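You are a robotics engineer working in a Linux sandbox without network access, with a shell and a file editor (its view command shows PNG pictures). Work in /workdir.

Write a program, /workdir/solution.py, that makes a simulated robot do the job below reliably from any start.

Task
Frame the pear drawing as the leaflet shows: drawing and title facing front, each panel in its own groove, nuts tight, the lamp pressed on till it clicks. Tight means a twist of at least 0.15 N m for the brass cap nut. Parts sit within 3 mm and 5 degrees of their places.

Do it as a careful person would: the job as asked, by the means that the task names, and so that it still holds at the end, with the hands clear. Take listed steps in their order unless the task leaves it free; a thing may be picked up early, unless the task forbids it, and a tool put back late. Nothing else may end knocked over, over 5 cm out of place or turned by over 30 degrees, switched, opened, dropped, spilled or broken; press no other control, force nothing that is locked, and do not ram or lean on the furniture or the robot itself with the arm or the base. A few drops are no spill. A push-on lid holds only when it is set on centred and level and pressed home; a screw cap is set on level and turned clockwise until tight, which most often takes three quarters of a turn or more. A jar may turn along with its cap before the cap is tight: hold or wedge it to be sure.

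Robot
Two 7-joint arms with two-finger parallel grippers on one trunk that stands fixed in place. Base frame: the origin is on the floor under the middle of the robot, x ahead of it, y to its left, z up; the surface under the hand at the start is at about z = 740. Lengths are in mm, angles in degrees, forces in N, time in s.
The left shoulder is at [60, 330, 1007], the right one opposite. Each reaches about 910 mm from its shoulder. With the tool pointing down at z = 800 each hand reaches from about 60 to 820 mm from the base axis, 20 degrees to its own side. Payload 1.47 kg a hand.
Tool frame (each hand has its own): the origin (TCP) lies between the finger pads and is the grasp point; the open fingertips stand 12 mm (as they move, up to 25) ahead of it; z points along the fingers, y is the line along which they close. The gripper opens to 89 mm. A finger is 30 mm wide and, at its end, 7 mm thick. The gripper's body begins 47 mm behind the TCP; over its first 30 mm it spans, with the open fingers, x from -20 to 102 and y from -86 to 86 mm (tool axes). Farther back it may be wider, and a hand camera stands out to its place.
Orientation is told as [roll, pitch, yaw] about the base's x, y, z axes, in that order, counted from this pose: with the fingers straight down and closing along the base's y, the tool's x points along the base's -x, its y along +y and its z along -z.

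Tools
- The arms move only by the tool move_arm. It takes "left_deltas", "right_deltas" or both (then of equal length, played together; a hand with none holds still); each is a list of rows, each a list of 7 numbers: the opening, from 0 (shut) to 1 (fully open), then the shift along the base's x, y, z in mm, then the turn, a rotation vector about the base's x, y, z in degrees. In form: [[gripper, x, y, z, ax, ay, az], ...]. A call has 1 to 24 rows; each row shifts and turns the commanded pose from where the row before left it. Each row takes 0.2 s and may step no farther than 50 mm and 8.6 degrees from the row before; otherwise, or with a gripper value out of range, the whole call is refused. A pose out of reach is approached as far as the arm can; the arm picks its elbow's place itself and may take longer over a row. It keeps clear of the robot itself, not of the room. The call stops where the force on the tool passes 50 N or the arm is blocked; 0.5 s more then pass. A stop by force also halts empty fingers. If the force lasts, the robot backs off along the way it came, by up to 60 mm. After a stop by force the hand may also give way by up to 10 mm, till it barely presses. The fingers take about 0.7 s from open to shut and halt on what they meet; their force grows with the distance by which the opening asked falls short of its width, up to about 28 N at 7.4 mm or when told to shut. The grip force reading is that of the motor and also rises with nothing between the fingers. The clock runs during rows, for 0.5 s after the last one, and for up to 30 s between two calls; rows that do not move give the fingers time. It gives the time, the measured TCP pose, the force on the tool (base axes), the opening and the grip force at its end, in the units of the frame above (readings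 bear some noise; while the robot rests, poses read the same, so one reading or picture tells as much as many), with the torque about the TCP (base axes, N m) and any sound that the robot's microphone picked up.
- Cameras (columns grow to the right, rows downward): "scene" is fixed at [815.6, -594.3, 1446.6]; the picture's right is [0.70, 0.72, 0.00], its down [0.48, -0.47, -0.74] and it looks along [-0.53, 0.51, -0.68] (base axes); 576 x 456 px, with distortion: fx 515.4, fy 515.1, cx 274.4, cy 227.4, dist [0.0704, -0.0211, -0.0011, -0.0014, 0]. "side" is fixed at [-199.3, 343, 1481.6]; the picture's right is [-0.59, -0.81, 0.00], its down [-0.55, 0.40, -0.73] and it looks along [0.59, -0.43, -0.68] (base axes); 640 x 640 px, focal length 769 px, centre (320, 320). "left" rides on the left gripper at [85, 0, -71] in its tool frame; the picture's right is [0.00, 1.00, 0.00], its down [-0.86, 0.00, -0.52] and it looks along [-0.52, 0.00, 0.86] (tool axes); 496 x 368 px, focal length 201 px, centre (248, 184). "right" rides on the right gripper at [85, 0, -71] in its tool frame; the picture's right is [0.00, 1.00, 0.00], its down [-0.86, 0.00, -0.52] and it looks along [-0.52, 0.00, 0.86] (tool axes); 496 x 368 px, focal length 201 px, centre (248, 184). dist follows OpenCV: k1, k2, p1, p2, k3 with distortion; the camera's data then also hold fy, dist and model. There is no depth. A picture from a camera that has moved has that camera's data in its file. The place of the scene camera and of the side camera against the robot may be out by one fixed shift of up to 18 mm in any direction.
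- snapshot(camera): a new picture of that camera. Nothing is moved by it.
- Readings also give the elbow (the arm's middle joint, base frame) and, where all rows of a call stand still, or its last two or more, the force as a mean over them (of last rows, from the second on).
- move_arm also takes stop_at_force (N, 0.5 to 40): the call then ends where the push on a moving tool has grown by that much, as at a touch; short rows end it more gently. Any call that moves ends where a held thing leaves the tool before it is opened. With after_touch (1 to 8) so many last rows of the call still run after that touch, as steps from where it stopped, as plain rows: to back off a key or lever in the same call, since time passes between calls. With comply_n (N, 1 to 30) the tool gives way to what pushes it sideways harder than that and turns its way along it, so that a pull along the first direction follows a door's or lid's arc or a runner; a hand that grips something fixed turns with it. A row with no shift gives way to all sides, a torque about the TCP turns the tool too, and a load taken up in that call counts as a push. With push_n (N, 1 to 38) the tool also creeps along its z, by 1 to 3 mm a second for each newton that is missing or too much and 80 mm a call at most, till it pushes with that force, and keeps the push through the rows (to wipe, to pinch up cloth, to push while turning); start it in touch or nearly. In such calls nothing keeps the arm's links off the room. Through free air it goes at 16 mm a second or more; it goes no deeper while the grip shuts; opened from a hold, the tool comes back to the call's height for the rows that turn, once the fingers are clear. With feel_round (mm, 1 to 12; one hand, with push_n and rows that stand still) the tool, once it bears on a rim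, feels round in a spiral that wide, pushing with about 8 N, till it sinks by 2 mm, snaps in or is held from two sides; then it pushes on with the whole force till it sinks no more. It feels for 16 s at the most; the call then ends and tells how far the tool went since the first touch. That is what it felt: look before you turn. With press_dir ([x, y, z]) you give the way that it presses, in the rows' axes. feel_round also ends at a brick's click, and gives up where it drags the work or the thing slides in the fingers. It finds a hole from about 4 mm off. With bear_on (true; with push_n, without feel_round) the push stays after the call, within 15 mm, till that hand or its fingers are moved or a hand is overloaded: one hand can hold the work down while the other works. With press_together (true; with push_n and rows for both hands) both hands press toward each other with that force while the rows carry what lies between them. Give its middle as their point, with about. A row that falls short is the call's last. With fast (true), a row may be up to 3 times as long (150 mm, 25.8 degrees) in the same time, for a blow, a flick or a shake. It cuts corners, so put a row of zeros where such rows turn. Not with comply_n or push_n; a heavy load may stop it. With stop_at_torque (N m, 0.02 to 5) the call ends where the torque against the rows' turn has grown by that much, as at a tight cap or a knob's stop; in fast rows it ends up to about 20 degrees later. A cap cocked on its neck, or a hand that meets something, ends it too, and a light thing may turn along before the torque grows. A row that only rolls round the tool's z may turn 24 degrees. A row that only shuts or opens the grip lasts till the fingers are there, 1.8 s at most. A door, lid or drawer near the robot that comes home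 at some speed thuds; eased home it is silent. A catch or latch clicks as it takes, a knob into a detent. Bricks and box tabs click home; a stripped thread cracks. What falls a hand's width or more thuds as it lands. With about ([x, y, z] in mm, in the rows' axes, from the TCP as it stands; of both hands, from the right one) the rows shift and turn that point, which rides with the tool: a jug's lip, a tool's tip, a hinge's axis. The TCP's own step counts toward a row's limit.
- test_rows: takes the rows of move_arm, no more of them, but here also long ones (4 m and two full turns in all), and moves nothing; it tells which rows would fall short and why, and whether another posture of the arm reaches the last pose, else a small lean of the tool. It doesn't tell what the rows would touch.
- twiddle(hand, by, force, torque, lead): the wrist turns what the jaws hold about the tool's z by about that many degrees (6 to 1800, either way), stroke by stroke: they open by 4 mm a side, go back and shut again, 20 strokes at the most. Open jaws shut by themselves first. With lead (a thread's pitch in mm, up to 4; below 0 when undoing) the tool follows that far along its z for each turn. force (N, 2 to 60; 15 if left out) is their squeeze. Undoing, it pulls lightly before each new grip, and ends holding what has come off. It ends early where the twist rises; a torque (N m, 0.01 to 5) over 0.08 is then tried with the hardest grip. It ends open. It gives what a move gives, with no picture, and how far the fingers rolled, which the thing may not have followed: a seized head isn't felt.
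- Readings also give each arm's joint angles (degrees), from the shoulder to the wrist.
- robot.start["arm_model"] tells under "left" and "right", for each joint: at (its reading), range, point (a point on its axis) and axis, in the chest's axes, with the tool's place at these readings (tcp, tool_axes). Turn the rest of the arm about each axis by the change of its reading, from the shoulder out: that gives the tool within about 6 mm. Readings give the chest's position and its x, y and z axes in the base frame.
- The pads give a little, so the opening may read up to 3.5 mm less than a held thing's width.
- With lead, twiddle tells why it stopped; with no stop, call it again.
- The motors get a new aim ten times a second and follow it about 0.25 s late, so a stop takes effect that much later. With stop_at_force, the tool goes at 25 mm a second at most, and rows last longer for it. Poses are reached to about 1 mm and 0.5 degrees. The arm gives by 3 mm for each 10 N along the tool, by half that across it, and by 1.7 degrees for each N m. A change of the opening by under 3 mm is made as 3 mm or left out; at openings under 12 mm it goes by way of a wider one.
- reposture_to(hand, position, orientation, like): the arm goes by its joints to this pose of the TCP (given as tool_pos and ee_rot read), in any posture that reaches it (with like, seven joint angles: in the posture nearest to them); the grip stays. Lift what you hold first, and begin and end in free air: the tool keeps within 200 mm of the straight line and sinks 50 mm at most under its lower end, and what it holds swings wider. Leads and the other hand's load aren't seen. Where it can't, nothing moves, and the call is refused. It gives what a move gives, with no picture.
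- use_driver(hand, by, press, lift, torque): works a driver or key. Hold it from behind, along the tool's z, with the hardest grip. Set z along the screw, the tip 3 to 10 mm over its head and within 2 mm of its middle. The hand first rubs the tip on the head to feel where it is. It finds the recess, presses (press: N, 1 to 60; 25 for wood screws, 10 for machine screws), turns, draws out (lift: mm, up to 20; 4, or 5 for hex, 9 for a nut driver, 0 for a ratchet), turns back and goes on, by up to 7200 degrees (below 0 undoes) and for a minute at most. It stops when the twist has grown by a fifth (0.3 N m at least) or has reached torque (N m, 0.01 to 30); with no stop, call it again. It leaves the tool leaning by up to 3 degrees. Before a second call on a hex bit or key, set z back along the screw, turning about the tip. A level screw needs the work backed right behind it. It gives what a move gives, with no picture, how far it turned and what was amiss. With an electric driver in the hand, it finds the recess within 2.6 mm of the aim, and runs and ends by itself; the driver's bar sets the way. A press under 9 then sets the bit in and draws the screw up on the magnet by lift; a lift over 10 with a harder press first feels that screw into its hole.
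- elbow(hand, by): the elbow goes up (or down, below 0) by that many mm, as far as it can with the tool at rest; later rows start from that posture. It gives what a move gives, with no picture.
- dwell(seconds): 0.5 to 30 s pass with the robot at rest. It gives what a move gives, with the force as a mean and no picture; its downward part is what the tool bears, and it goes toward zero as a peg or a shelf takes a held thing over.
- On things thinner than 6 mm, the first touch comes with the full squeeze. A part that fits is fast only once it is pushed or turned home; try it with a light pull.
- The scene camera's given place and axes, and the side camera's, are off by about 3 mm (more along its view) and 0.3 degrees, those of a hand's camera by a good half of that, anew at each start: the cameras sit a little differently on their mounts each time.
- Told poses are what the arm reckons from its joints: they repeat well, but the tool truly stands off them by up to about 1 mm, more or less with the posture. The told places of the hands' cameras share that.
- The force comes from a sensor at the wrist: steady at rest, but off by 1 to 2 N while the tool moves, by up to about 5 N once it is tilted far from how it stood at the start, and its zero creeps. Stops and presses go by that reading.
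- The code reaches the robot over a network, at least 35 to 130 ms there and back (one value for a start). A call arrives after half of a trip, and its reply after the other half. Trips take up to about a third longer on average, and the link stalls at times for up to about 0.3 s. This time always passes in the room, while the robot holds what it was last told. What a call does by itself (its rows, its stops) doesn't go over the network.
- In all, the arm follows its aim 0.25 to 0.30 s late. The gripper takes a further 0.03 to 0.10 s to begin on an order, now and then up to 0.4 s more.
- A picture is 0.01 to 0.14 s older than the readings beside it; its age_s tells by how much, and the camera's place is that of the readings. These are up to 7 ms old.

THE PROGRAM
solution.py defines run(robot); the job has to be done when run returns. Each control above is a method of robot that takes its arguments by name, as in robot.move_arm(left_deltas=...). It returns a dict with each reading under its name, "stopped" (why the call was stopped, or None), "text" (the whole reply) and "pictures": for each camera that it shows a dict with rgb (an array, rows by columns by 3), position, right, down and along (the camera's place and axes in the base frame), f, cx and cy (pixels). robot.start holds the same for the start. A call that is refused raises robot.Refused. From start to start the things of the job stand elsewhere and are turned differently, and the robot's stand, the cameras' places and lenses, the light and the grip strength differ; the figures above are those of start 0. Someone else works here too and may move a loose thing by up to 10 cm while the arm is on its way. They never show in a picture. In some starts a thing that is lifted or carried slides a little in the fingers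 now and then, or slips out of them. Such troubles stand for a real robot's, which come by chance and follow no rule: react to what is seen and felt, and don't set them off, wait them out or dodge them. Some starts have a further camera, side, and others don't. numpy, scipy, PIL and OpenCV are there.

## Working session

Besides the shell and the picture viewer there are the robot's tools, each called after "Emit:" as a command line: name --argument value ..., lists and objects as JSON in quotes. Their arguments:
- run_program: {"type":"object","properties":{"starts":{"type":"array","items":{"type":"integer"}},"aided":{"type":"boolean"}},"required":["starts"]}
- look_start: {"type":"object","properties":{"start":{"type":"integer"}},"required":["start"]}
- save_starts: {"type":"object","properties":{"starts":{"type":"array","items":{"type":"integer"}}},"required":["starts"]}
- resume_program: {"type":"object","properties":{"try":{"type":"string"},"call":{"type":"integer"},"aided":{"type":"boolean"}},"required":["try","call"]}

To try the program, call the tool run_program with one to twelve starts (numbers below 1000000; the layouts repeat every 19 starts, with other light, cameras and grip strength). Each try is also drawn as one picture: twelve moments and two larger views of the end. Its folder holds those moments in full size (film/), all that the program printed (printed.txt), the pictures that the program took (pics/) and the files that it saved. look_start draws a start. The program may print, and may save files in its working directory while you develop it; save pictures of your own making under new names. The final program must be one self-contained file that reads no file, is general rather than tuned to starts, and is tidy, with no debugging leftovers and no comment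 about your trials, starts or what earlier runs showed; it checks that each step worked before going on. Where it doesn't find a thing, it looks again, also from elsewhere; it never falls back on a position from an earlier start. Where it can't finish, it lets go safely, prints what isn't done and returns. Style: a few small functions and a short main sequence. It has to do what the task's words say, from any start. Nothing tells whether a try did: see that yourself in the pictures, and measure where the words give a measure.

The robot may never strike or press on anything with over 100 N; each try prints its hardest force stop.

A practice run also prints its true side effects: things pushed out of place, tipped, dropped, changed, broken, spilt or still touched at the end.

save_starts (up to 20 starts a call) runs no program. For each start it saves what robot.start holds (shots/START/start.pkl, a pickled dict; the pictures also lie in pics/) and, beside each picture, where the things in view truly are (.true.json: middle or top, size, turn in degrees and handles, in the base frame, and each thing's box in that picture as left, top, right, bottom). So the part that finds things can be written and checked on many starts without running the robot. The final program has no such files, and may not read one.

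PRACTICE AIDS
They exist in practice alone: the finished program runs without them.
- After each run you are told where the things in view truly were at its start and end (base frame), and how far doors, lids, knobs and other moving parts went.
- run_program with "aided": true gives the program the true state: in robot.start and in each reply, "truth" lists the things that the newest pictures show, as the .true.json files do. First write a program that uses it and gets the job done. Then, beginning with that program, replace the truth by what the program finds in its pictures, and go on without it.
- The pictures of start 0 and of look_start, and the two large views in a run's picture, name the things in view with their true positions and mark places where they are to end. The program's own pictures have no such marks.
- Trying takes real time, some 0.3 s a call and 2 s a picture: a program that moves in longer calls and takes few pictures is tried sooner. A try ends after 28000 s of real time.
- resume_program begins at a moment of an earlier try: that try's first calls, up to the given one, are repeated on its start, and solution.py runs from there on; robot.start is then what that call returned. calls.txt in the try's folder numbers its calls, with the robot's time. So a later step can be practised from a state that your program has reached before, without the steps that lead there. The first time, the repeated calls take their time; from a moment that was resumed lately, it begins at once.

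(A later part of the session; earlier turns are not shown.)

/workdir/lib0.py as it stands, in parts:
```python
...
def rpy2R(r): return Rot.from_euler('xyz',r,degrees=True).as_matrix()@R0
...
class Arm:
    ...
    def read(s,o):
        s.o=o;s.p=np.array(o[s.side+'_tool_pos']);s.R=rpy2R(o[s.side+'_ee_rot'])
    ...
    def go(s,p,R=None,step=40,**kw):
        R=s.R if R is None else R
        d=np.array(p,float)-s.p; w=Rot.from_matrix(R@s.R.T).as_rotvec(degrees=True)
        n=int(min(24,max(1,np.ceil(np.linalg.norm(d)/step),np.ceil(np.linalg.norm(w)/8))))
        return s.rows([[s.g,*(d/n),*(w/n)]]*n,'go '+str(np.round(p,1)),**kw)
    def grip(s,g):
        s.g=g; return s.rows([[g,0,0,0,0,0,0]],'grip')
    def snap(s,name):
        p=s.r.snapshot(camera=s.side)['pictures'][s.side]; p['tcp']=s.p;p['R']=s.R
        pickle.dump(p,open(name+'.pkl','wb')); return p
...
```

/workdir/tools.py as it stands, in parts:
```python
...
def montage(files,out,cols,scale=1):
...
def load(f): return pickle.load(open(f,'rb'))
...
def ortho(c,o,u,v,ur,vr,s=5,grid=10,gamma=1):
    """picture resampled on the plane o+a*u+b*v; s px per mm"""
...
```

View /workdir/tmp/m1.png

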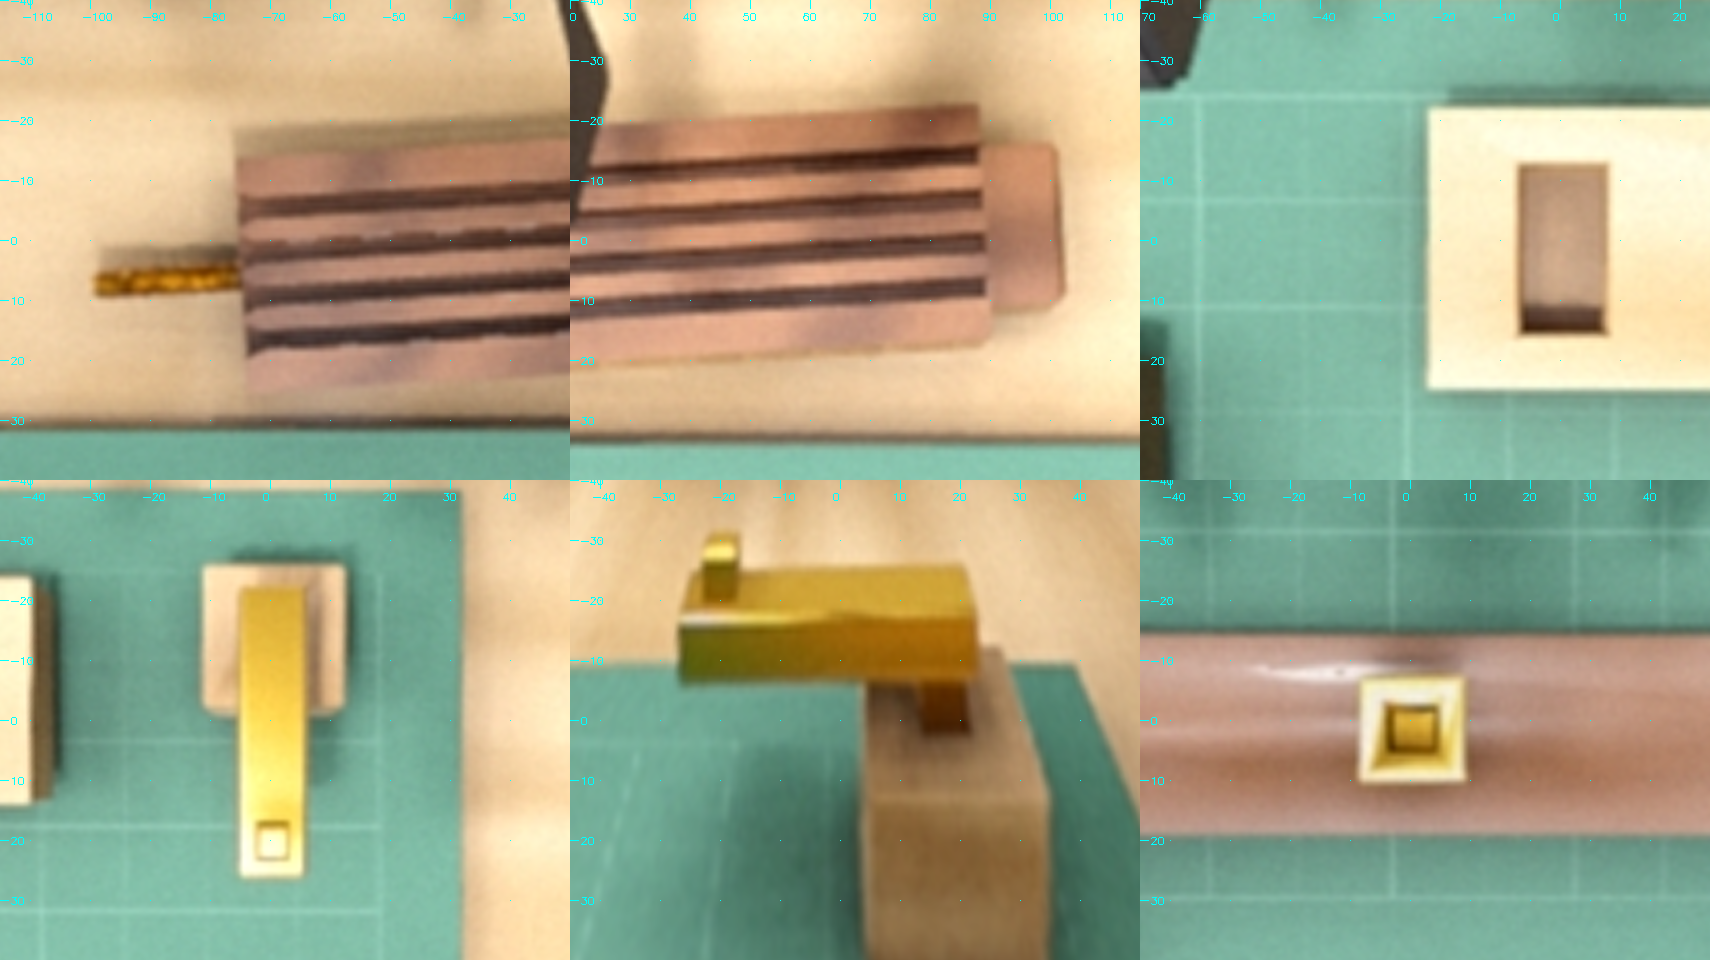

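```bash
cd /workdir; cat > src/a_geom.py <<'E'
import itertools

import cv2
import numpy as np
from scipy import ndimage
from scipy.optimize import least_squares
from scipy.spatial.transform import Rotation

# ---------------------------------------------------------------- poses (4 x 4, mm and degrees)

X, Y, Z = np.eye(3)
SIGNS = np.array(list(itertools.product((-1, 1), repeat=3)), float)


def pose(p=(0, 0, 0), turn=(0, 0, 0)):
    """The pose at p, turned by a rotation vector or matrix."""
    T = np.eye(4)
    turn = np.asarray(turn, float)
    T[:3, :3] = turn if turn.ndim == 2 else cv2.Rodrigues(np.radians(turn))[0]
    T[:3, 3] = p
    return T


def inv(T):
    return pose(-T[:3, 3] @ T[:3, :3], T[:3, :3].T)


def apply(T, points):
    return np.asarray(points, float) @ T[:3, :3].T + T[:3, 3]


def shifted(T, by):
    return pose(by) @ T


def rotvec(T):
    return Rotation.from_matrix(T[:3, :3]).as_rotvec(degrees=True)


def gap(A, B):
    """Shift and turn, in the base's axes, that lead from A to B."""
    return B[:3, 3] - A[:3, 3], rotvec(B @ inv(A))


def norm(v):
    return np.linalg.norm(v, axis=-1)


def unit(v):
    return v / (norm(v)[..., None] + 1e-9)


def tilt(T):
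    return np.degrees(np.arccos(np.clip(T[2, 2], -1, 1)))


# ---------------------------------------------------------------- shapes

def box(x, y, z):
    """A box as (middle, half size); each argument is a span, or a width about zero."""
    lo, hi = np.array([(-a / 2, a / 2) if np.isscalar(a) else a for a in (x, y, z)], float).T
    return (lo + hi) / 2, (hi - lo) / 2


def box_edges(b):
    corners = b[0] + SIGNS * b[1]
    return [(p, q) for p, q in itertools.combinations(corners, 2) if np.count_nonzero(p - q) == 1]


def rim(x, y, z):
    """The four edges of a level rectangle."""
    return list({(tuple(p), tuple(q)) for p, q in box_edges(box(x, y, (z, z)))})


def ring(x, y, z, radius, sides=12):
    a = np.linspace(0, 2 * np.pi, sides + 1)
    r = radius * 1.02
    points = np.c_[x + r * np.cos(a), y + r * np.sin(a), np.full_like(a, z)]
    return list(zip(points[:-1], points[1:]))


class Shape:
    """Boxes, further lines drawn on them, and upright rods (x, y, z0, z1, radius)."""

    def __init__(self, boxes, lines=(), rods=(), spacing=3.0):
        self.boxes, self.rods = boxes, rods
        self.solids = list(boxes) + [box((x - r, x + r), (y - r, y + r), (a, b)) for x, y, a, b, r in rods]
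        points, along = [], []
        for p, q in [e for b in boxes for e in box_edges(b)] + sorted(lines, key=lambda e: tuple(np.ravel(e))):
            p, q = np.array(p, float), np.array(q, float)
            n = max(1, int(norm(q - p) / spacing))
            points += [p + (q - p) * t for t in (np.arange(n) + 1) / (n + 1)]
            along += [unit(q - p)] * n
        self.points, self.along = np.reshape(points, (-1, 3)), np.reshape(along, (-1, 3))

    def outline(self, eye):
        """Points on the edges that show from eye, and the edges' directions."""
        points, along = [self.points], [self.along]
        for x, y, a, b, r in self.rods:
            axis = np.array([(x, y, z) for z in np.arange(a + 2, b - 1, 2.0)])
            side = r * unit(np.cross(Z, axis - eye))
            points += [axis + side, axis - side]
            along += [np.tile(Z, (2 * len(axis), 1))]
        points, along = np.vstack(points), np.vstack(along)
        seen = ~hidden(points, eye, self.boxes)
        return points[seen], along[seen]


def hidden(points, eye, boxes, shrink=0.15):
    """Which of the points lie behind one of the boxes."""
    out = np.zeros(len(points), bool)
    ray = eye - points
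    ray[np.abs(ray) < 1e-9] = 1e-9
    for middle, half in boxes:
        a, b = (middle - half + shrink - points) / ray, (middle + half - shrink - points) / ray
        enter, leave = np.minimum(a, b).max(1), np.maximum(a, b).min(1)
        out |= (enter < leave) & (leave > 0) & (enter < 1)
    return out
E
cat > tmp/vis0.py <<'E'
# dev prototype: parametric fit
import sys; sys.path.insert(0,'/workdir')
exec(open('/workdir/src/a_geom.py').read())
from tools import load,montage
class V:
    def __init__(s,c):
        s.T=pose(c['position'],Rotation.from_matrix(np.c_[c['right'],c['down'],c['along']]).as_matrix());s.f=c['f'];s.c=np.array([c['cx'],c['cy']])-.5
        s.rgb=c['rgb'];s.img=cv2.GaussianBlur(c['rgb'].astype(np.float32),(0,0),.5)
        s.mask=None
    def pix(s,Pc): return s.c+s.f*Pc[...,:2]/Pc[...,2:]
def measure(v,C,shape,r):
    eye=inv(C)[:3,3];P,D=shape.outline(eye)
    Pc=apply(C,P);q=v.pix(Pc);t=unit(v.pix(apply(C,P+D*.5))-q);n=t[:,::-1]*[1,-1]
    ok=(Pc[:,2]>20)&(q[:,0]>6)&(q[:,0]<490)&(q[:,1]>6)&(q[:,1]<330)&~((q[:,1]>205)&(abs(q[:,0]-248)>70))
    P,q,t,n=P[ok],q[ok],t[ok],n[ok]
    if not len(P): return P,q,n,np.zeros(0)
    s=np.arange(-r-1,r+1.01,.5)
    prof=0
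    for a in (-1,0,1):
        g=(q[:,None]+s[None,:,None]*n[:,None]+a*t[:,None]).astype(np.float32)
        prof=prof+cv2.remap(v.img,g[...,0],g[...,1],cv2.INTER_CUBIC)/3
    d=norm(prof[:,2:]-prof[:,:-2]);s=s[1:-1]
    peak=(d[:,1:-1]>=d[:,:-2])&(d[:,1:-1]>=d[:,2:])
    k=np.argmax(peak*np.sqrt(d[:,1:-1])*np.exp(-.5*(s[1:-1]/r)**2*2),1)+1;i=np.arange(len(P))
    a,b,c=d[i,k-1],d[i,k],d[i,k+1]
    off=s[k]+.25*(a-c)/np.minimum(a-2*b+c,-1e-6)
    w=peak[i,k-1]*np.clip((b-4)/15,0,1)
    return P,q+np.clip(off,-r,r)[:,None]*n,n,w
def draw(v,C,shape,im,s):
    P,D=shape.outline(inv(C)[:3,3]);q=(v.pix(apply(C,P))+.5)*s-.5
    for x,y in q:
        if 0<x<im.shape[1]-1 and 0<y<im.shape[0]-1: im[int(y+.5),int(x+.5)]=(255,255,0)
def pfit(views,make,x0,sig,mount=None,fitmount=False,reach=(4,3,2,1.5,1.5),vs=.4):
    """make(params)->list of (shape,T)"""
    names=list(x0);x=np.array([x0[k] for k in names],float);xs=np.array([sig.get(k,3) for k in names])
    m=np.zeros(6) if mount is None else mount.copy();m0=m.copy();e=np.zeros((len(views),3));x00=x.copy()
    cam=lambda v,m,e:inv(shifted(v.T@pose(m[:3],m[3:]),e))
    for r in reach:
        J=[];R=[];W=[];items=make(dict(zip(names,x)))
        alt=[make(dict(zip(names,x+1e-3*np.eye(len(x))[j]))) for j in range(len(x))]
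        for vi,v in enumerate(views):
            for ii,(sh,T) in enumerate(items):
                C=cam(v,m,e[vi]);P,q,n,w=measure(v,C@T,sh,r)
                if not len(P):continue
                f=lambda C,P:((v.pix(apply(C,P))-q)*n).sum(1)
                r0=f(C@T,P);Jv=np.zeros((len(P),len(x)+6+e.size))
                eye=inv(C@T)[:3,3]
                for j in range(len(x)):
                    s2,T2=alt[j][ii];P2=s2.outline(eye)[0]
                    from scipy.spatial import cKDTree
                    dd,k=cKDTree(P2).query(P);P2=np.where(dd[:,None]<.01,P2[k],P)
                    Jv[:,j]=(f(C@T2,P2)-r0)/1e-3
                for j in range(6): Jv[:,len(x)+j]=(f(cam(v,m+1e-3*np.eye(6)[j],e[vi])@T,P)-r0)/1e-3
                for j in range(3): Jv[:,len(x)+6+3*vi+j]=(f(cam(v,m,e[vi]+1e-3*np.eye(3)[j])@T,P)-r0)/1e-3
                J.append(Jv);R.append(r0);W.append(w)
        J=np.vstack(J);R=np.hstack(R);W=np.hstack(W)
        S=np.r_[xs,[1.5]*3+[.2]*3 if fitmount else [1e-4]*6,[vs]*e.size];cur=np.r_[x-x00,m-m0,e.ravel()];d=np.zeros(len(S))
        for it in range(8):
            w=W/(1+((R+J@d)/(r*.25))**2)/.6**2
            d=np.linalg.solve(J.T@(J*w[:,None])+np.diag(S**-2),-J.T@(w*R)-cur/S**2)
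        x+=d[:len(x)];m+=d[len(x):len(x)+6];e+=d[len(x)+6:].reshape(-1,3)
    print({k:round(float(a),2) for k,a in zip(names,x)},'med',np.median(abs(R[W>.5])).round(2),'mount',m.round(2),'e',abs(e).max().round(2))
    items=make(dict(zip(names,x)));ims=[]
    for vi,v in enumerate(views):
        im=cv2.resize(v.rgb[...,::-1].copy(),None,fx=3,fy=3,interpolation=cv2.INTER_CUBIC)
        for sh,T in items: draw(v,cam(v,m,e[vi])@T,sh,im,3)
        ims.append(im)
    return dict(zip(names,x)),m,ims
E
cat > tmp/g2.py <<'E'
exec(open('/workdir/tmp/vis0.py').read())
d='runs/003_start0/';L=lambda s:[V(load(d+x+'.pkl')) for x in s.split()]
def plinth(p):
    h=p['h'];ln=[]
    for s in (-1,1):
        ln+=rim((p['mx']-p['ml']/2,p['mx']+p['ml']/2),(s*p['my']-p['mw']/2,s*p['my']+p['mw']/2),h)+ring(p['dx'],s*p['dy'],32,p['dr'])
    ln+=rim((p['sx']-p['sw']/2,p['sx']+p['sw']/2),p['sl'],h)
    T=pose((p['x'],p['y'],p['z']),(0,0,p['yaw']))
    return [(Shape([box(90.01,270.01,(0,h))],ln,spacing=3.1),T),(Shape([],rim((-185,115),800,0),spacing=6.1),T)]
x0=dict(x=400,y=-95,z=746,yaw=0,h=22,mx=5,ml=28,my=106,mw=14,dx=5,dy=60,dr=4,sx=-31,sw=4,sl=62)
p,m,ims=pfit(L('pl_a pl_b pl_c pl_d po_a po_b po_c nut_b ho_a top_b arm_a'),plinth,x0,dict(z=.3),fitmount=True)
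np.save('tmp/m0.npy',m)
def post(p):
    T=pose((p['x'],p['y'],p['z']),(0,0,p['yaw']))@pose(turn=np.array([[0,0,1],[1,0,0],[0,1,0]]).T)
    T=pose((p['x'],p['y'],p['z']),(0,0,p['yaw']))@pose(turn=np.array([[0,1,0],[0,0,1],[1,0,0]]))
    H=p['H'];ln=[]
    for k in (-1.5,-.5,.5,1.5):
        for s in (-.5,.5): y=k*p['gp']+s*p['gw'];ln.append(((11,y,3),(11,y,150)))
    ln+=ring(p['sx'],0,H+p['sl'],p['sr'],8)
    return [(Shape([box(22,40,(0,H)),box((p['tx']-p['tw']/2,p['tx']+p['tw']/2),p['tl'],(-p['td'],0))],ln,[(p['sx'],0,H,H+p['sl'],p['sr'])],spacing=3.1),T)]
p,_,i2=pfit(L('po_a po_b po_c pl_c pl_b'),post,dict(x=550,y=-226,z=751,yaw=2.5,H=166,gp=7.3,gw=3.5,sx=0,sl=26,sr=2.5,tx=0,tw=13,tl=27,td=14),{},m,vs=.3)
def rail(p):
    T=pose((p['x'],p['y'],746),(0,0,p['yaw']));h=p['h']
    return [(Shape([box(p['W'],p['L'],(0,h)),box(p['s'],p['s'],(h,p['sh']))],ring(0,p['hy'],h,p['hr'])+ring(0,-p['hy'],h,p['hr']),spacing=3.1),T)]
p,_,i3=pfit(L('top_a top_b lamp_a bot_a nut_a pl_d'),rail,dict(x=270,y=-240,yaw=0,h=16,W=40,L=248,s=18,sh=42,hy=106,hr=3),{},m,vs=.3)
def arm(p):
    T=pose((p['x'],p['y'],p['z']),(0,0,p['yaw']))
    return [(Shape([box((p['a'],p['b']),p['W'],(-p['h'],0)),box((p['px']-p['pw']/2,p['px']+p['pw']/2),p['pw'],(0,p['ph'])),box(p['sw'],p['sw'],(-26,-p['h']))],spacing=2.1),T),
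    (Shape([box(p['bw'],p['bw'],(746,p['bh']))],spacing=2.1),pose((p['bx'],p['by'],0)))]
p,_,i4=pfit(L('arm_a arm_b lamp_a nut_b nut_a ho_a'),arm,dict(x=474,y=-450,z=798,yaw=0,a=-45,b=6,W=12,h=12,px=-39,pw=6,ph=8,sw=8,bw=30,bh=776,bx=474,by=-450),{},m,vs=.3)
montage([ims[2][150:750,250:1200],i2[2][150:750,250:1200],i3[0][150:750,250:1200],i4[1][150:750,250:1200]],'tmp/m1.png',2)
E
python3 tmp/g2.py
```

```text
{'x': 399.65, 'y': -94.32, 'z': 745.78, 'yaw': 0.01, 'h': 22.44, 'mx': 4.86, 'ml': 28.05, 'my': 105.87, 'mw': 14.23, 'dx': 4.86, 'dy': 59.87, 'dr': 4.07, 'sx': -31.1, 'sw': 4.05, 'sl': 60.84} med 0.17 mount [ 1.55  1.13 -1.89  0.07 -0.06 -0.18] e 2.42
{'x': 553.05, 'y': -224.66, 'z': 751.12, 'yaw': 3.37, 'H': 164.03, 'gp': 7.47, 'gw': 3.35, 'sx': -0.28, 'sl': 26.41, 'sr': 2.51, 'tx': -1.44, 'tw': 13.59, 'tl': 27.94, 'td': 14.3} med 0.22 mount [ 1.55  1.13 -1.89  0.07 -0.06 -0.18] e 0.53
{'x': 269.52, 'y': -239.28, 'yaw': 0.07, 'h': 15.57, 'W': 39.85, 'L': 248.15, 's': 17.44, 'sh': 41.14, 'hy': 105.99, 'hr': 3.25} med 0.15 mount [ 1.55  1.13 -1.89  0.07 -0.06 -0.18] e 0.46
{'x': 474.3, 'y': -448.96, 'z': 797.39, 'yaw': 0.04, 'a': -44.93, 'b': 5.18, 'W': 10.89, 'h': 11.74, 'px': -38.5, 'pw': 6.29, 'ph': 7.55, 'sw': 8.16, 'bw': 27.98, 'bh': 775.11, 'bx': 474.75, 'by': -449.04} med 0.27 mount [ 1.55  1.13 -1.89  0.07 -0.06 -0.18] e 0.19
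```

View /workdir/tmp/m1.png

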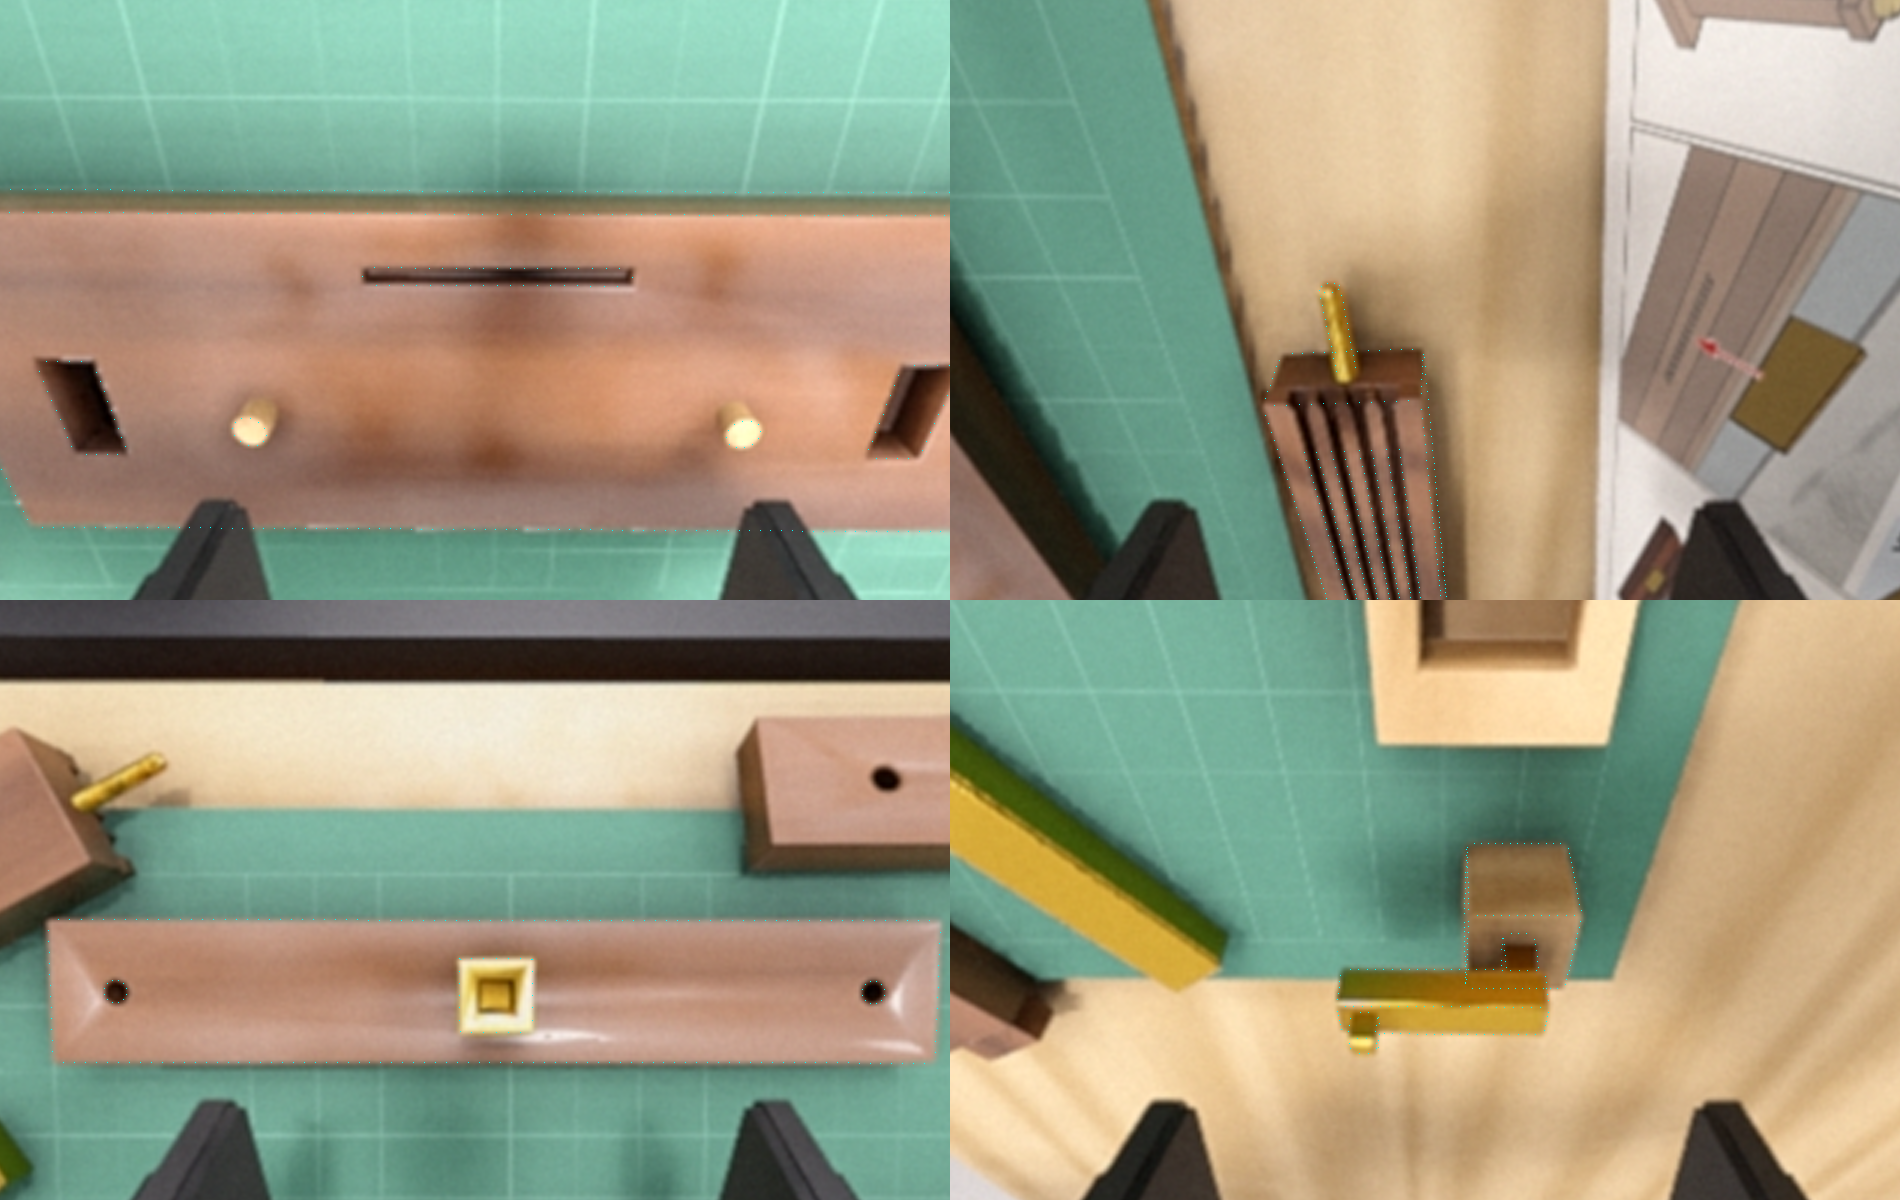

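```bash
cd /workdir
cat > tmp/h1.py <<'E'
exec(open('/workdir/tmp/vis0.py').read())
R0=np.diag([-1.,1,-1])
def tcp(o,s): return pose(o[s+'_tool_pos'],Rotation.from_euler('xyz',o[s+'_ee_rot'],degrees=True).as_matrix()@R0)
from tools import ortho
ims=[]
for st,s,u in [(15,'left',0),(7,'left',0),(17,'right',1),(17,'left',1)]:
    o=load(f'shots/{st}/start.pkl');T=tcp(o,s);c=o['pictures']['side']
    print(st,s,T[:3,3],o[s+'_ee_rot'],c['position'],c['along'])
    ims.append(ortho(c,T[:3,3],T[:3,u],T[:3,2],[-120,120],[-260,40],2,20))
montage(ims,'tmp/m1.png',4)
E
python3 tmp/h1.py
```

```text
15 left [ 406.6  221.2 1067.9] [0.0, 0.0, 0.0] [ 220.2 1216.2 1265. ] [ 0.1219 -0.9473 -0.2964]
7 left [ 396.5  240.1 1061.7] [-0.1, -0.1, 0.2] [ 173.1  808.  1080.7] [ 0.342  -0.9103 -0.2333]
17 right [ 432.2 -165.4 1070.8] [0.0, -0.1, 0.0] [ 791.5 -117.8 1733.6] [-0.3823  0.0327 -0.9234]
17 left [ 363.1  146.1 1097.9] [0.0, 0.0, 0.0] [ 791.5 -117.8 1733.6] [-0.3823  0.0327 -0.9234]
```

View /workdir/tmp/m1.png

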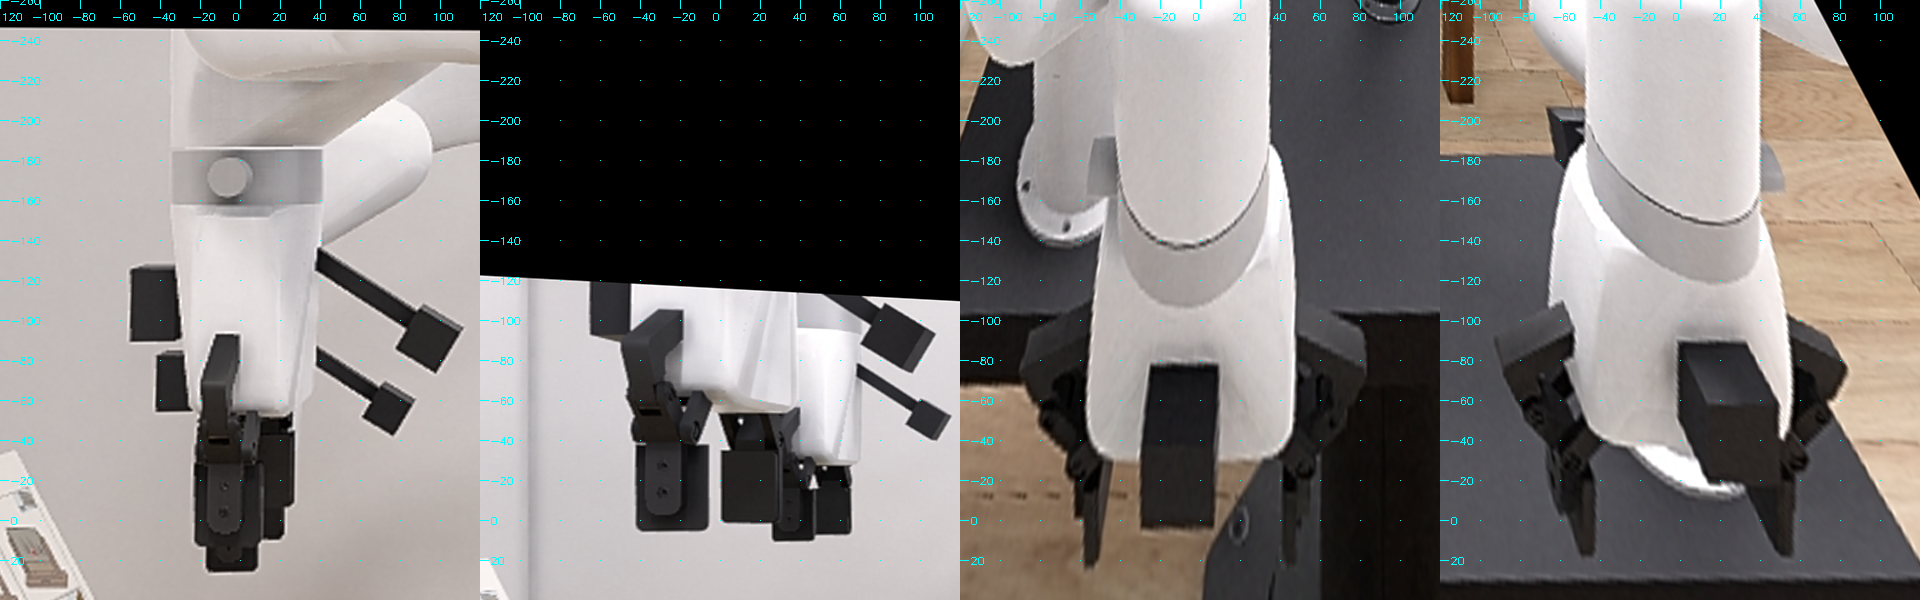

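```bash
cd /workdir; cat > solution.py <<'E'
import sys; sys.path.insert(0,'/workdir')
from lib0 import *
Arm.say=lambda s,t:None
def run(robot):
    L=Arm(robot,'left');R=Arm(robot,'right')
    L.go([330,380,960],rpy2R([0,0,-70]))
    for i,g in enumerate((1,.6,.3,.04)):
        L.grip(g);p=robot.snapshot(camera='side')['pictures']['side'];p['tcp']=L.p;p['R']=L.R;pickle.dump(p,open(f's{i}.pkl','wb'));L.snap(f'h{i}')
E
```

```text
(no output)
```

Emit:
run_program --starts '[7]'

```text
start 7: the program ran to its end; ended at 9 s after 13 calls; force stops 0; side effects: none; picture: runs/006_start7/film.png
truly, at the start (base frame, mm): short bottom rail middle [559.0, -4.0, 754.0], turned -81.0 degrees; grooved post middle [266.0, -233.0, 757.0], turned -1.0 degrees; grooved post middle [378.0, -273.0, 775.0], turned -34.0 degrees; clear pane middle [473.0, 240.0, 824.0], turned -90.0 degrees; window mount middle [387.0, 240.0, 824.0], turned -90.0 degrees; pear drawing middle [428.0, 240.0, 824.0], turned -90.0 degrees; backing board middle [518.0, 240.0, 824.0], turned -90.0 degrees; long top rail middle [320.0, -190.0, 767.0], turned -90.0 degrees; lamp arm middle [505.0, -400.0, 778.0], turned -90.0 degrees; title plate middle [310.0, 245.0, 763.0], turned -90.0 degrees; brass cap nut middle [420.0, -245.0, 756.0], turned -90.0 degrees; brass cap nut middle [420.0, -305.0, 756.0], turned -90.0 degrees; picture lamp middle [370.0, -380.0, 754.0], turned -90.0 degrees; frame plinth middle [450.0, -45.0, 762.0], turned -90.0 degrees; green parts board middle [415.0, -45.0, 758.0], turned -90.0 degrees; framing leaflet middle [745.0, 40.0, 873.0], turned -100.0 degrees
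truly, at the end (base frame, mm): short bottom rail middle [559.0, -4.0, 754.0], turned -81.0 degrees; grooved post middle [266.0, -233.0, 757.0], turned -1.0 degrees; grooved post middle [378.0, -273.0, 775.0], turned -34.0 degrees; clear pane middle [473.0, 240.0, 824.0], turned -90.0 degrees; window mount middle [387.0, 240.0, 824.0], turned -90.0 degrees; pear drawing middle [428.0, 240.0, 824.0], turned -90.0 degrees; backing board middle [518.0, 240.0, 824.0], turned -90.0 degrees; long top rail middle [320.0, -190.0, 767.0], turned -90.0 degrees; lamp arm middle [505.0, -400.0, 778.0], turned -90.0 degrees; title plate middle [310.0, 245.0, 763.0], turned -90.0 degrees; brass cap nut middle [420.0, -245.0, 756.0], turned -90.0 degrees; picture lamp middle [370.0, -380.0, 754.0], turned -90.0 degrees; frame plinth middle [450.0, -45.0, 762.0], turned -90.0 degrees; green parts board middle [415.0, -45.0, 758.0], turned -90.0 degrees; framing leaflet middle [745.0, 40.0, 873.0], turned -100.0 degrees
```

```bash
cd /workdir; python3 -c "
from tools import *
d=sorted(glob.glob('runs/*_start7'))[-1]
ims=[]
for i in range(4):
    c=load(f'{d}/s{i}.pkl'); ims.append(ortho(c,c['tcp'],c['R'][:,1],c['R'][:,2],[-100,100],[-130,40],2.4,10,.6))
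for i in range(4): ims.append(load(f'{d}/h{i}.pkl')['rgb'][:,8:488,::-1])
montage(ims,'tmp/m1.png',4)
"
```

```text
(no output)
```

View /workdir/tmp/m1.png

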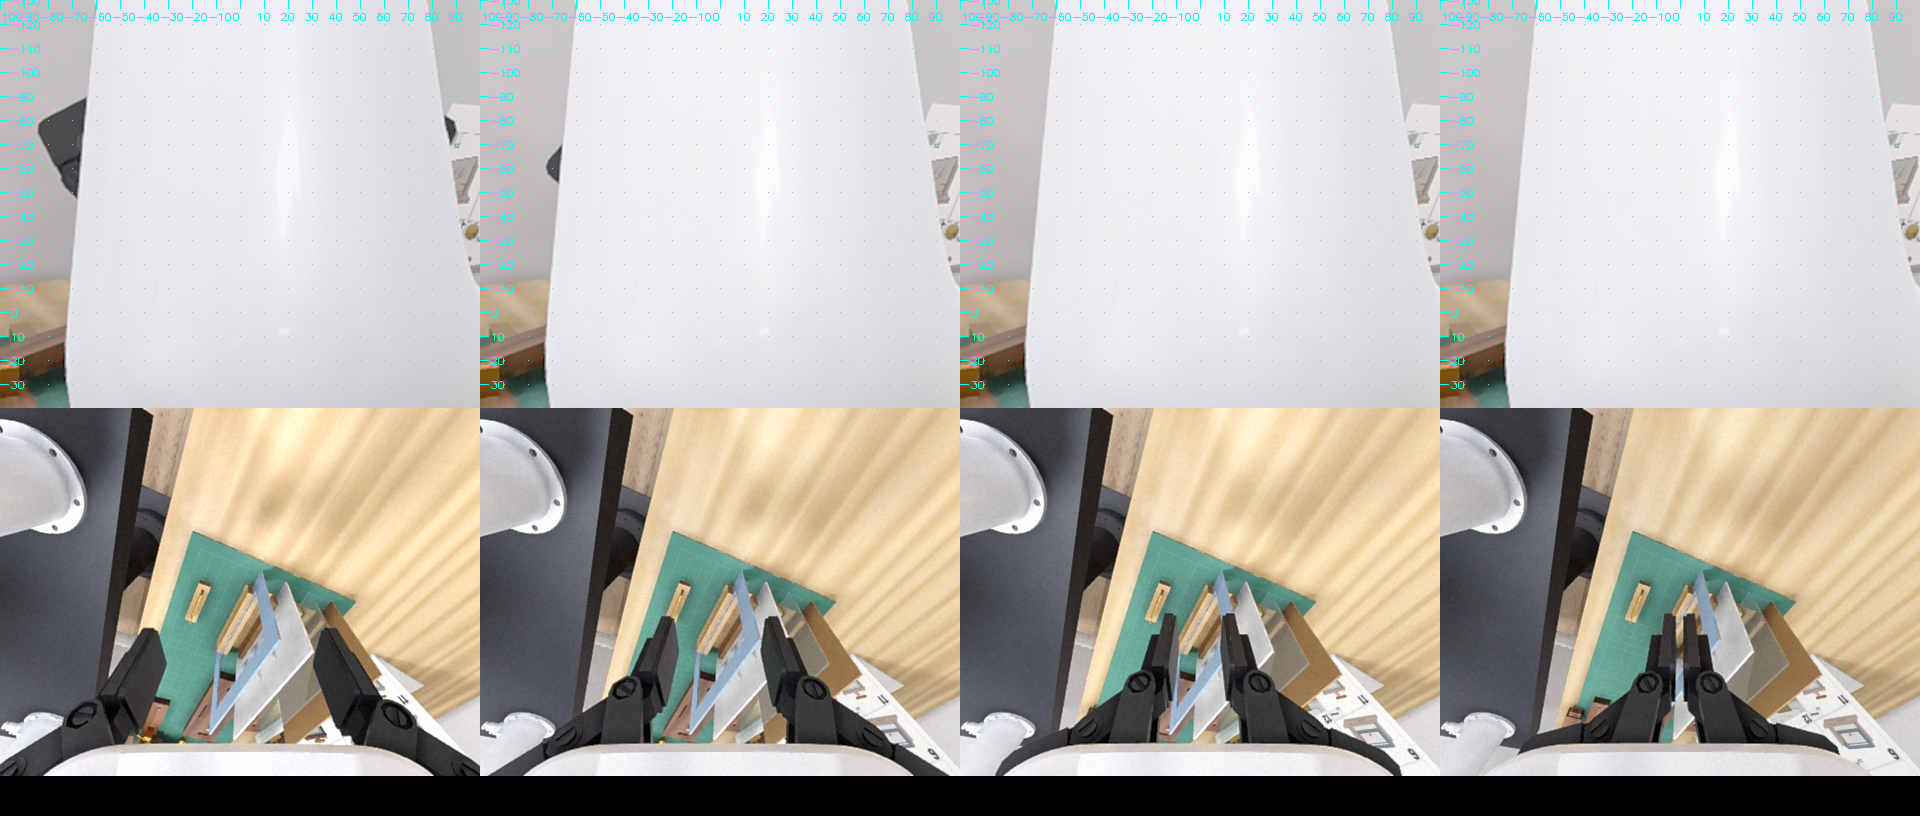

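```bash
cd /workdir; cat > exp.py <<'E'
# dev experiment helpers
import pickle,time
exec(open('/workdir/src/a_geom.py').read())
DOWN=np.diag([-1.,1,-1])
def tool(p,yaw=0,pitch=0,roll=0): return pose(p,Rotation.from_euler('xyz',[roll,pitch,yaw],degrees=True).as_matrix()@DOWN)
LOG=[]
def log(*a):
    with open('log.txt','a') as f: print(*a,file=f)
class H:
    def __init__(s,robot,side):
        s.r=robot;s.side=side;s.take(robot.start);s.aim=s.T.copy();s.g=min(1,s.w/88.7) if robot.start[side+'_finger_force']<8 else 0
    def take(s,o):
        k=s.side;s.o=o;r=o[k+'_ee_rot'];s.T=tool(o[k+'_tool_pos'],r[2],r[1],r[0]);s.q=o[k+'_joint angles'];s.w=o[k+'_grip_width'];s.F=np.array(o[k+'_contact_force'])
        if o['stopped'] or any('out of reach' in a for a in o): s.aim=s.T.copy()
    def say(s,tag):
        o=s.o;k=s.side
        log(k[0],tag,'aim',s.aim[:3,3].round(1).tolist(),'at',o[k+'_tool_pos'],o[k+'_ee_rot'],'F',o[k+'_contact_force'],'M',o[k+'_moment'],'w',s.w,o[k+'_finger_force'],o['stopped'] or '',{a:o[a] for a in o if not a.startswith(('left_','right_','left j','right j','chest','text','stopped','pict'))})
    def path(s,Ts,step=40,tag='',hold=0,**kw):
        rows=[];A=s.aim
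        for B in Ts:
            d,w=gap(A,B);n=int(max(1,np.ceil(norm(d)/step),np.ceil(norm(w)/8)))
            rows+=[[float(v) for v in (s.g,*(d/n),*(w/n))]]*n;A=B
        rows+=[[float(s.g),0,0,0,0,0,0]]*hold
        for i in range(0,len(rows),24):
            q0=s.q;T0=s.aim.copy()
            for r in rows[i:i+24]: s.aim=pose(s.aim[:3,3]+r[1:4],pose(turn=r[4:])[:3,:3]@s.aim[:3,:3])
            o=s.r.move_arm(**{s.side+'_deltas':rows[i:i+24]},**kw);s.take(o)
            if not kw: LOG.append((s.side,q0,T0,rows[i:i+24],s.q));pickle.dump(LOG,open('moves.pk','wb'))
            if o['stopped']: break
        if tag or o['stopped']: s.say(tag)
        return o
    def to(s,T,**kw): return s.path([T],**kw)
    def by(s,d,**kw): return s.path([shifted(s.aim,d)],**kw)
    def over(s,T,z,**kw):
        return s.path([shifted(s.aim,(0,0,max(0,z-s.aim[2,3]))),shifted(T,(0,0,max(0,z-T[2,3]))),T],**kw)
    def grip(s,w,tag=''): s.g=min(1,w/88.7);return s.path([s.aim],tag=tag)
    def snap(s,name,cam=None):
        cam=cam or s.side;p=s.r.snapshot(camera=cam)['pictures'][cam];p['tcp']=s.T;p['w']=s.w
        pickle.dump(p,open(name+'.pkl','wb'));return p
    def look(s,name,t,d,yaw,pitch=0,z=0):
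        T=tool((0,0,0),yaw,pitch);T[:3,3]=np.array(t)-T[:3,:3]@(d*np.array([-.515,0,.857])+[85,0,-71]);s.over(T,z,hold=1);return s.snap(name)
E
cat > solution.py <<'E'
exec(open('/workdir/exp.py').read())
def run(robot):
    L=H(robot,'left');R=H(robot,'right')
    L.to(tool((300,400,1120)))
    P=np.array([405,-45,0.])
    # bottom rail
    R.grip(56);R.over(tool((249,25,850),-80),1000,tag='above');R.snap('r0')
    R.to(tool((249,25,773),-80),step=20);R.grip(0,'rail');R.by((0,0,60));R.snap('r1')
    R.over(tool(P+(0,0,900),-90,-25),900);R.snap('r2','side')
    for dx,dy,yaw in [(0,0,0),(1,0,0),(2,0,0),(-1,0,0),(-2,0,0),(0,1,0),(0,-1,0),(0,2,0),(0,-2,0)]:
        R.to(tool(P+(dx,dy,812),-90+yaw))
        if (dx,dy)==(0,0): R.snap('r3')
        R.by((0,0,-20),step=2,stop_at_force=4,tag=f'try {dx} {dy}')
        R.by((0,0,18))
    R.to(tool(P+(0,0,812),-90));R.by((0,0,-22),step=2,stop_at_force=15,tag='seat');R.path([R.aim],hold=2,tag='rest')
    R.grip(56,'open');R.by((0,0,80));R.snap('r4')
    # post in holder
    R.over(tool((465,-255,1020),-90),1020);R.snap('p0');R.to(tool((465,-255,925),-90),step=20);R.grip(0,'post');R.snap('p1');R.by((0,0,60),tag='lift');R.snap('p2')
    for dx,dy in [(0,0),(1,0),(2,0),(3,0),(-1,0),(-2,0),(-3,0),(0,1),(0,-1),(0,2),(0,-2),(0,3),(0,-3)]:
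        R.to(tool(P+(dx,dy+106,950),-90))
        if (dx,dy)==(0,0): R.snap('p3')
        R.by((0,0,-16),step=2,stop_at_force=4,tag=f'try {dx} {dy}')
        R.to(shifted(R.aim,(0,0,950-R.aim[2,3])))
    R.to(tool(P+(0,106,950),-90));R.by((0,0,-28),step=2,stop_at_force=15,tag='seat');R.path([R.aim],hold=2,tag='rest')
    R.grip(56,'open');R.by((0,0,80));R.snap('p4');R.snap('p5','side')
E
cat > last.sh <<'E'
#!/bin/bash
d=$(ls -d /workdir/runs/* | tail -1); cat $d/log.txt | cut -c1-${1:-260}
E
chmod +x last.sh
```

```text
(no output)
```

Emit:
run_program --starts '[16]'

```text
start 16: the program ran to its end; ended at 111 s after 98 calls; force stops 0; side effects: none; picture: runs/007_start16/film.png
truly, at the start (base frame, mm): short bottom rail middle [249.0, 25.0, 754.0], turned -80.0 degrees; grooved post middle [465.0, -255.0, 853.0], turned -90.0 degrees; grooved post middle [477.0, -373.0, 766.0], turned -92.0 degrees; clear pane middle [423.0, 240.0, 824.0], turned -90.0 degrees; window mount middle [337.0, 240.0, 824.0], turned -90.0 degrees; pear drawing middle [378.0, 240.0, 824.0], turned -90.0 degrees; backing board middle [468.0, 240.0, 824.0], turned -90.0 degrees; long top rail middle [234.0, -264.0, 767.0], turned 107.0 degrees; lamp arm middle [455.0, -400.0, 778.0], turned -90.0 degrees; title plate middle [260.0, 245.0, 763.0], turned -90.0 degrees; brass cap nut middle [389.0, -245.0, 756.0], turned 150.0 degrees; brass cap nut middle [370.0, -305.0, 756.0], turned -90.0 degrees; picture lamp middle [322.0, -363.0, 754.0], turned 91.0 degrees; frame plinth middle [400.0, -45.0, 762.0], turned -90.0 degrees; green parts board middle [365.0, -45.0, 758.0], turned -90.0 degrees; framing leaflet middle [687.0, -81.0, 873.0], turned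 -89.0 degrees
truly, at the end (base frame, mm): short bottom rail middle [405.0, -45.0, 776.0], turned -90.0 degrees; grooved post middle [377.0, 91.0, 788.0], turned 158.0 degrees; grooved post middle [477.0, -373.0, 766.0], turned -92.0 degrees; clear pane middle [428.0, 245.0, 824.0], turned -90.0 degrees; window mount middle [337.0, 240.0, 824.0], turned -90.0 degrees; pear drawing middle [378.0, 240.0, 824.0], turned -90.0 degrees; backing board middle [468.0, 240.0, 824.0], turned -90.0 degrees; long top rail middle [234.0, -264.0, 767.0], turned 107.0 degrees; lamp arm middle [455.0, -400.0, 778.0], turned -90.0 degrees; title plate middle [260.0, 245.0, 763.0], turned -90.0 degrees; brass cap nut middle [389.0, -245.0, 756.0], turned 150.0 degrees; brass cap nut middle [370.0, -305.0, 756.0], turned -90.0 degrees; picture lamp middle [322.0, -363.0, 754.0], turned 91.0 degrees; green parts board middle [365.0, -45.0, 758.0], turned -90.0 degrees; frame plinth middle [400.0, -45.0, 762.0], turned -90.0 degrees; framing leaflet middle [687.0, -81.0, 873.0], turned -89.0 degrees
```

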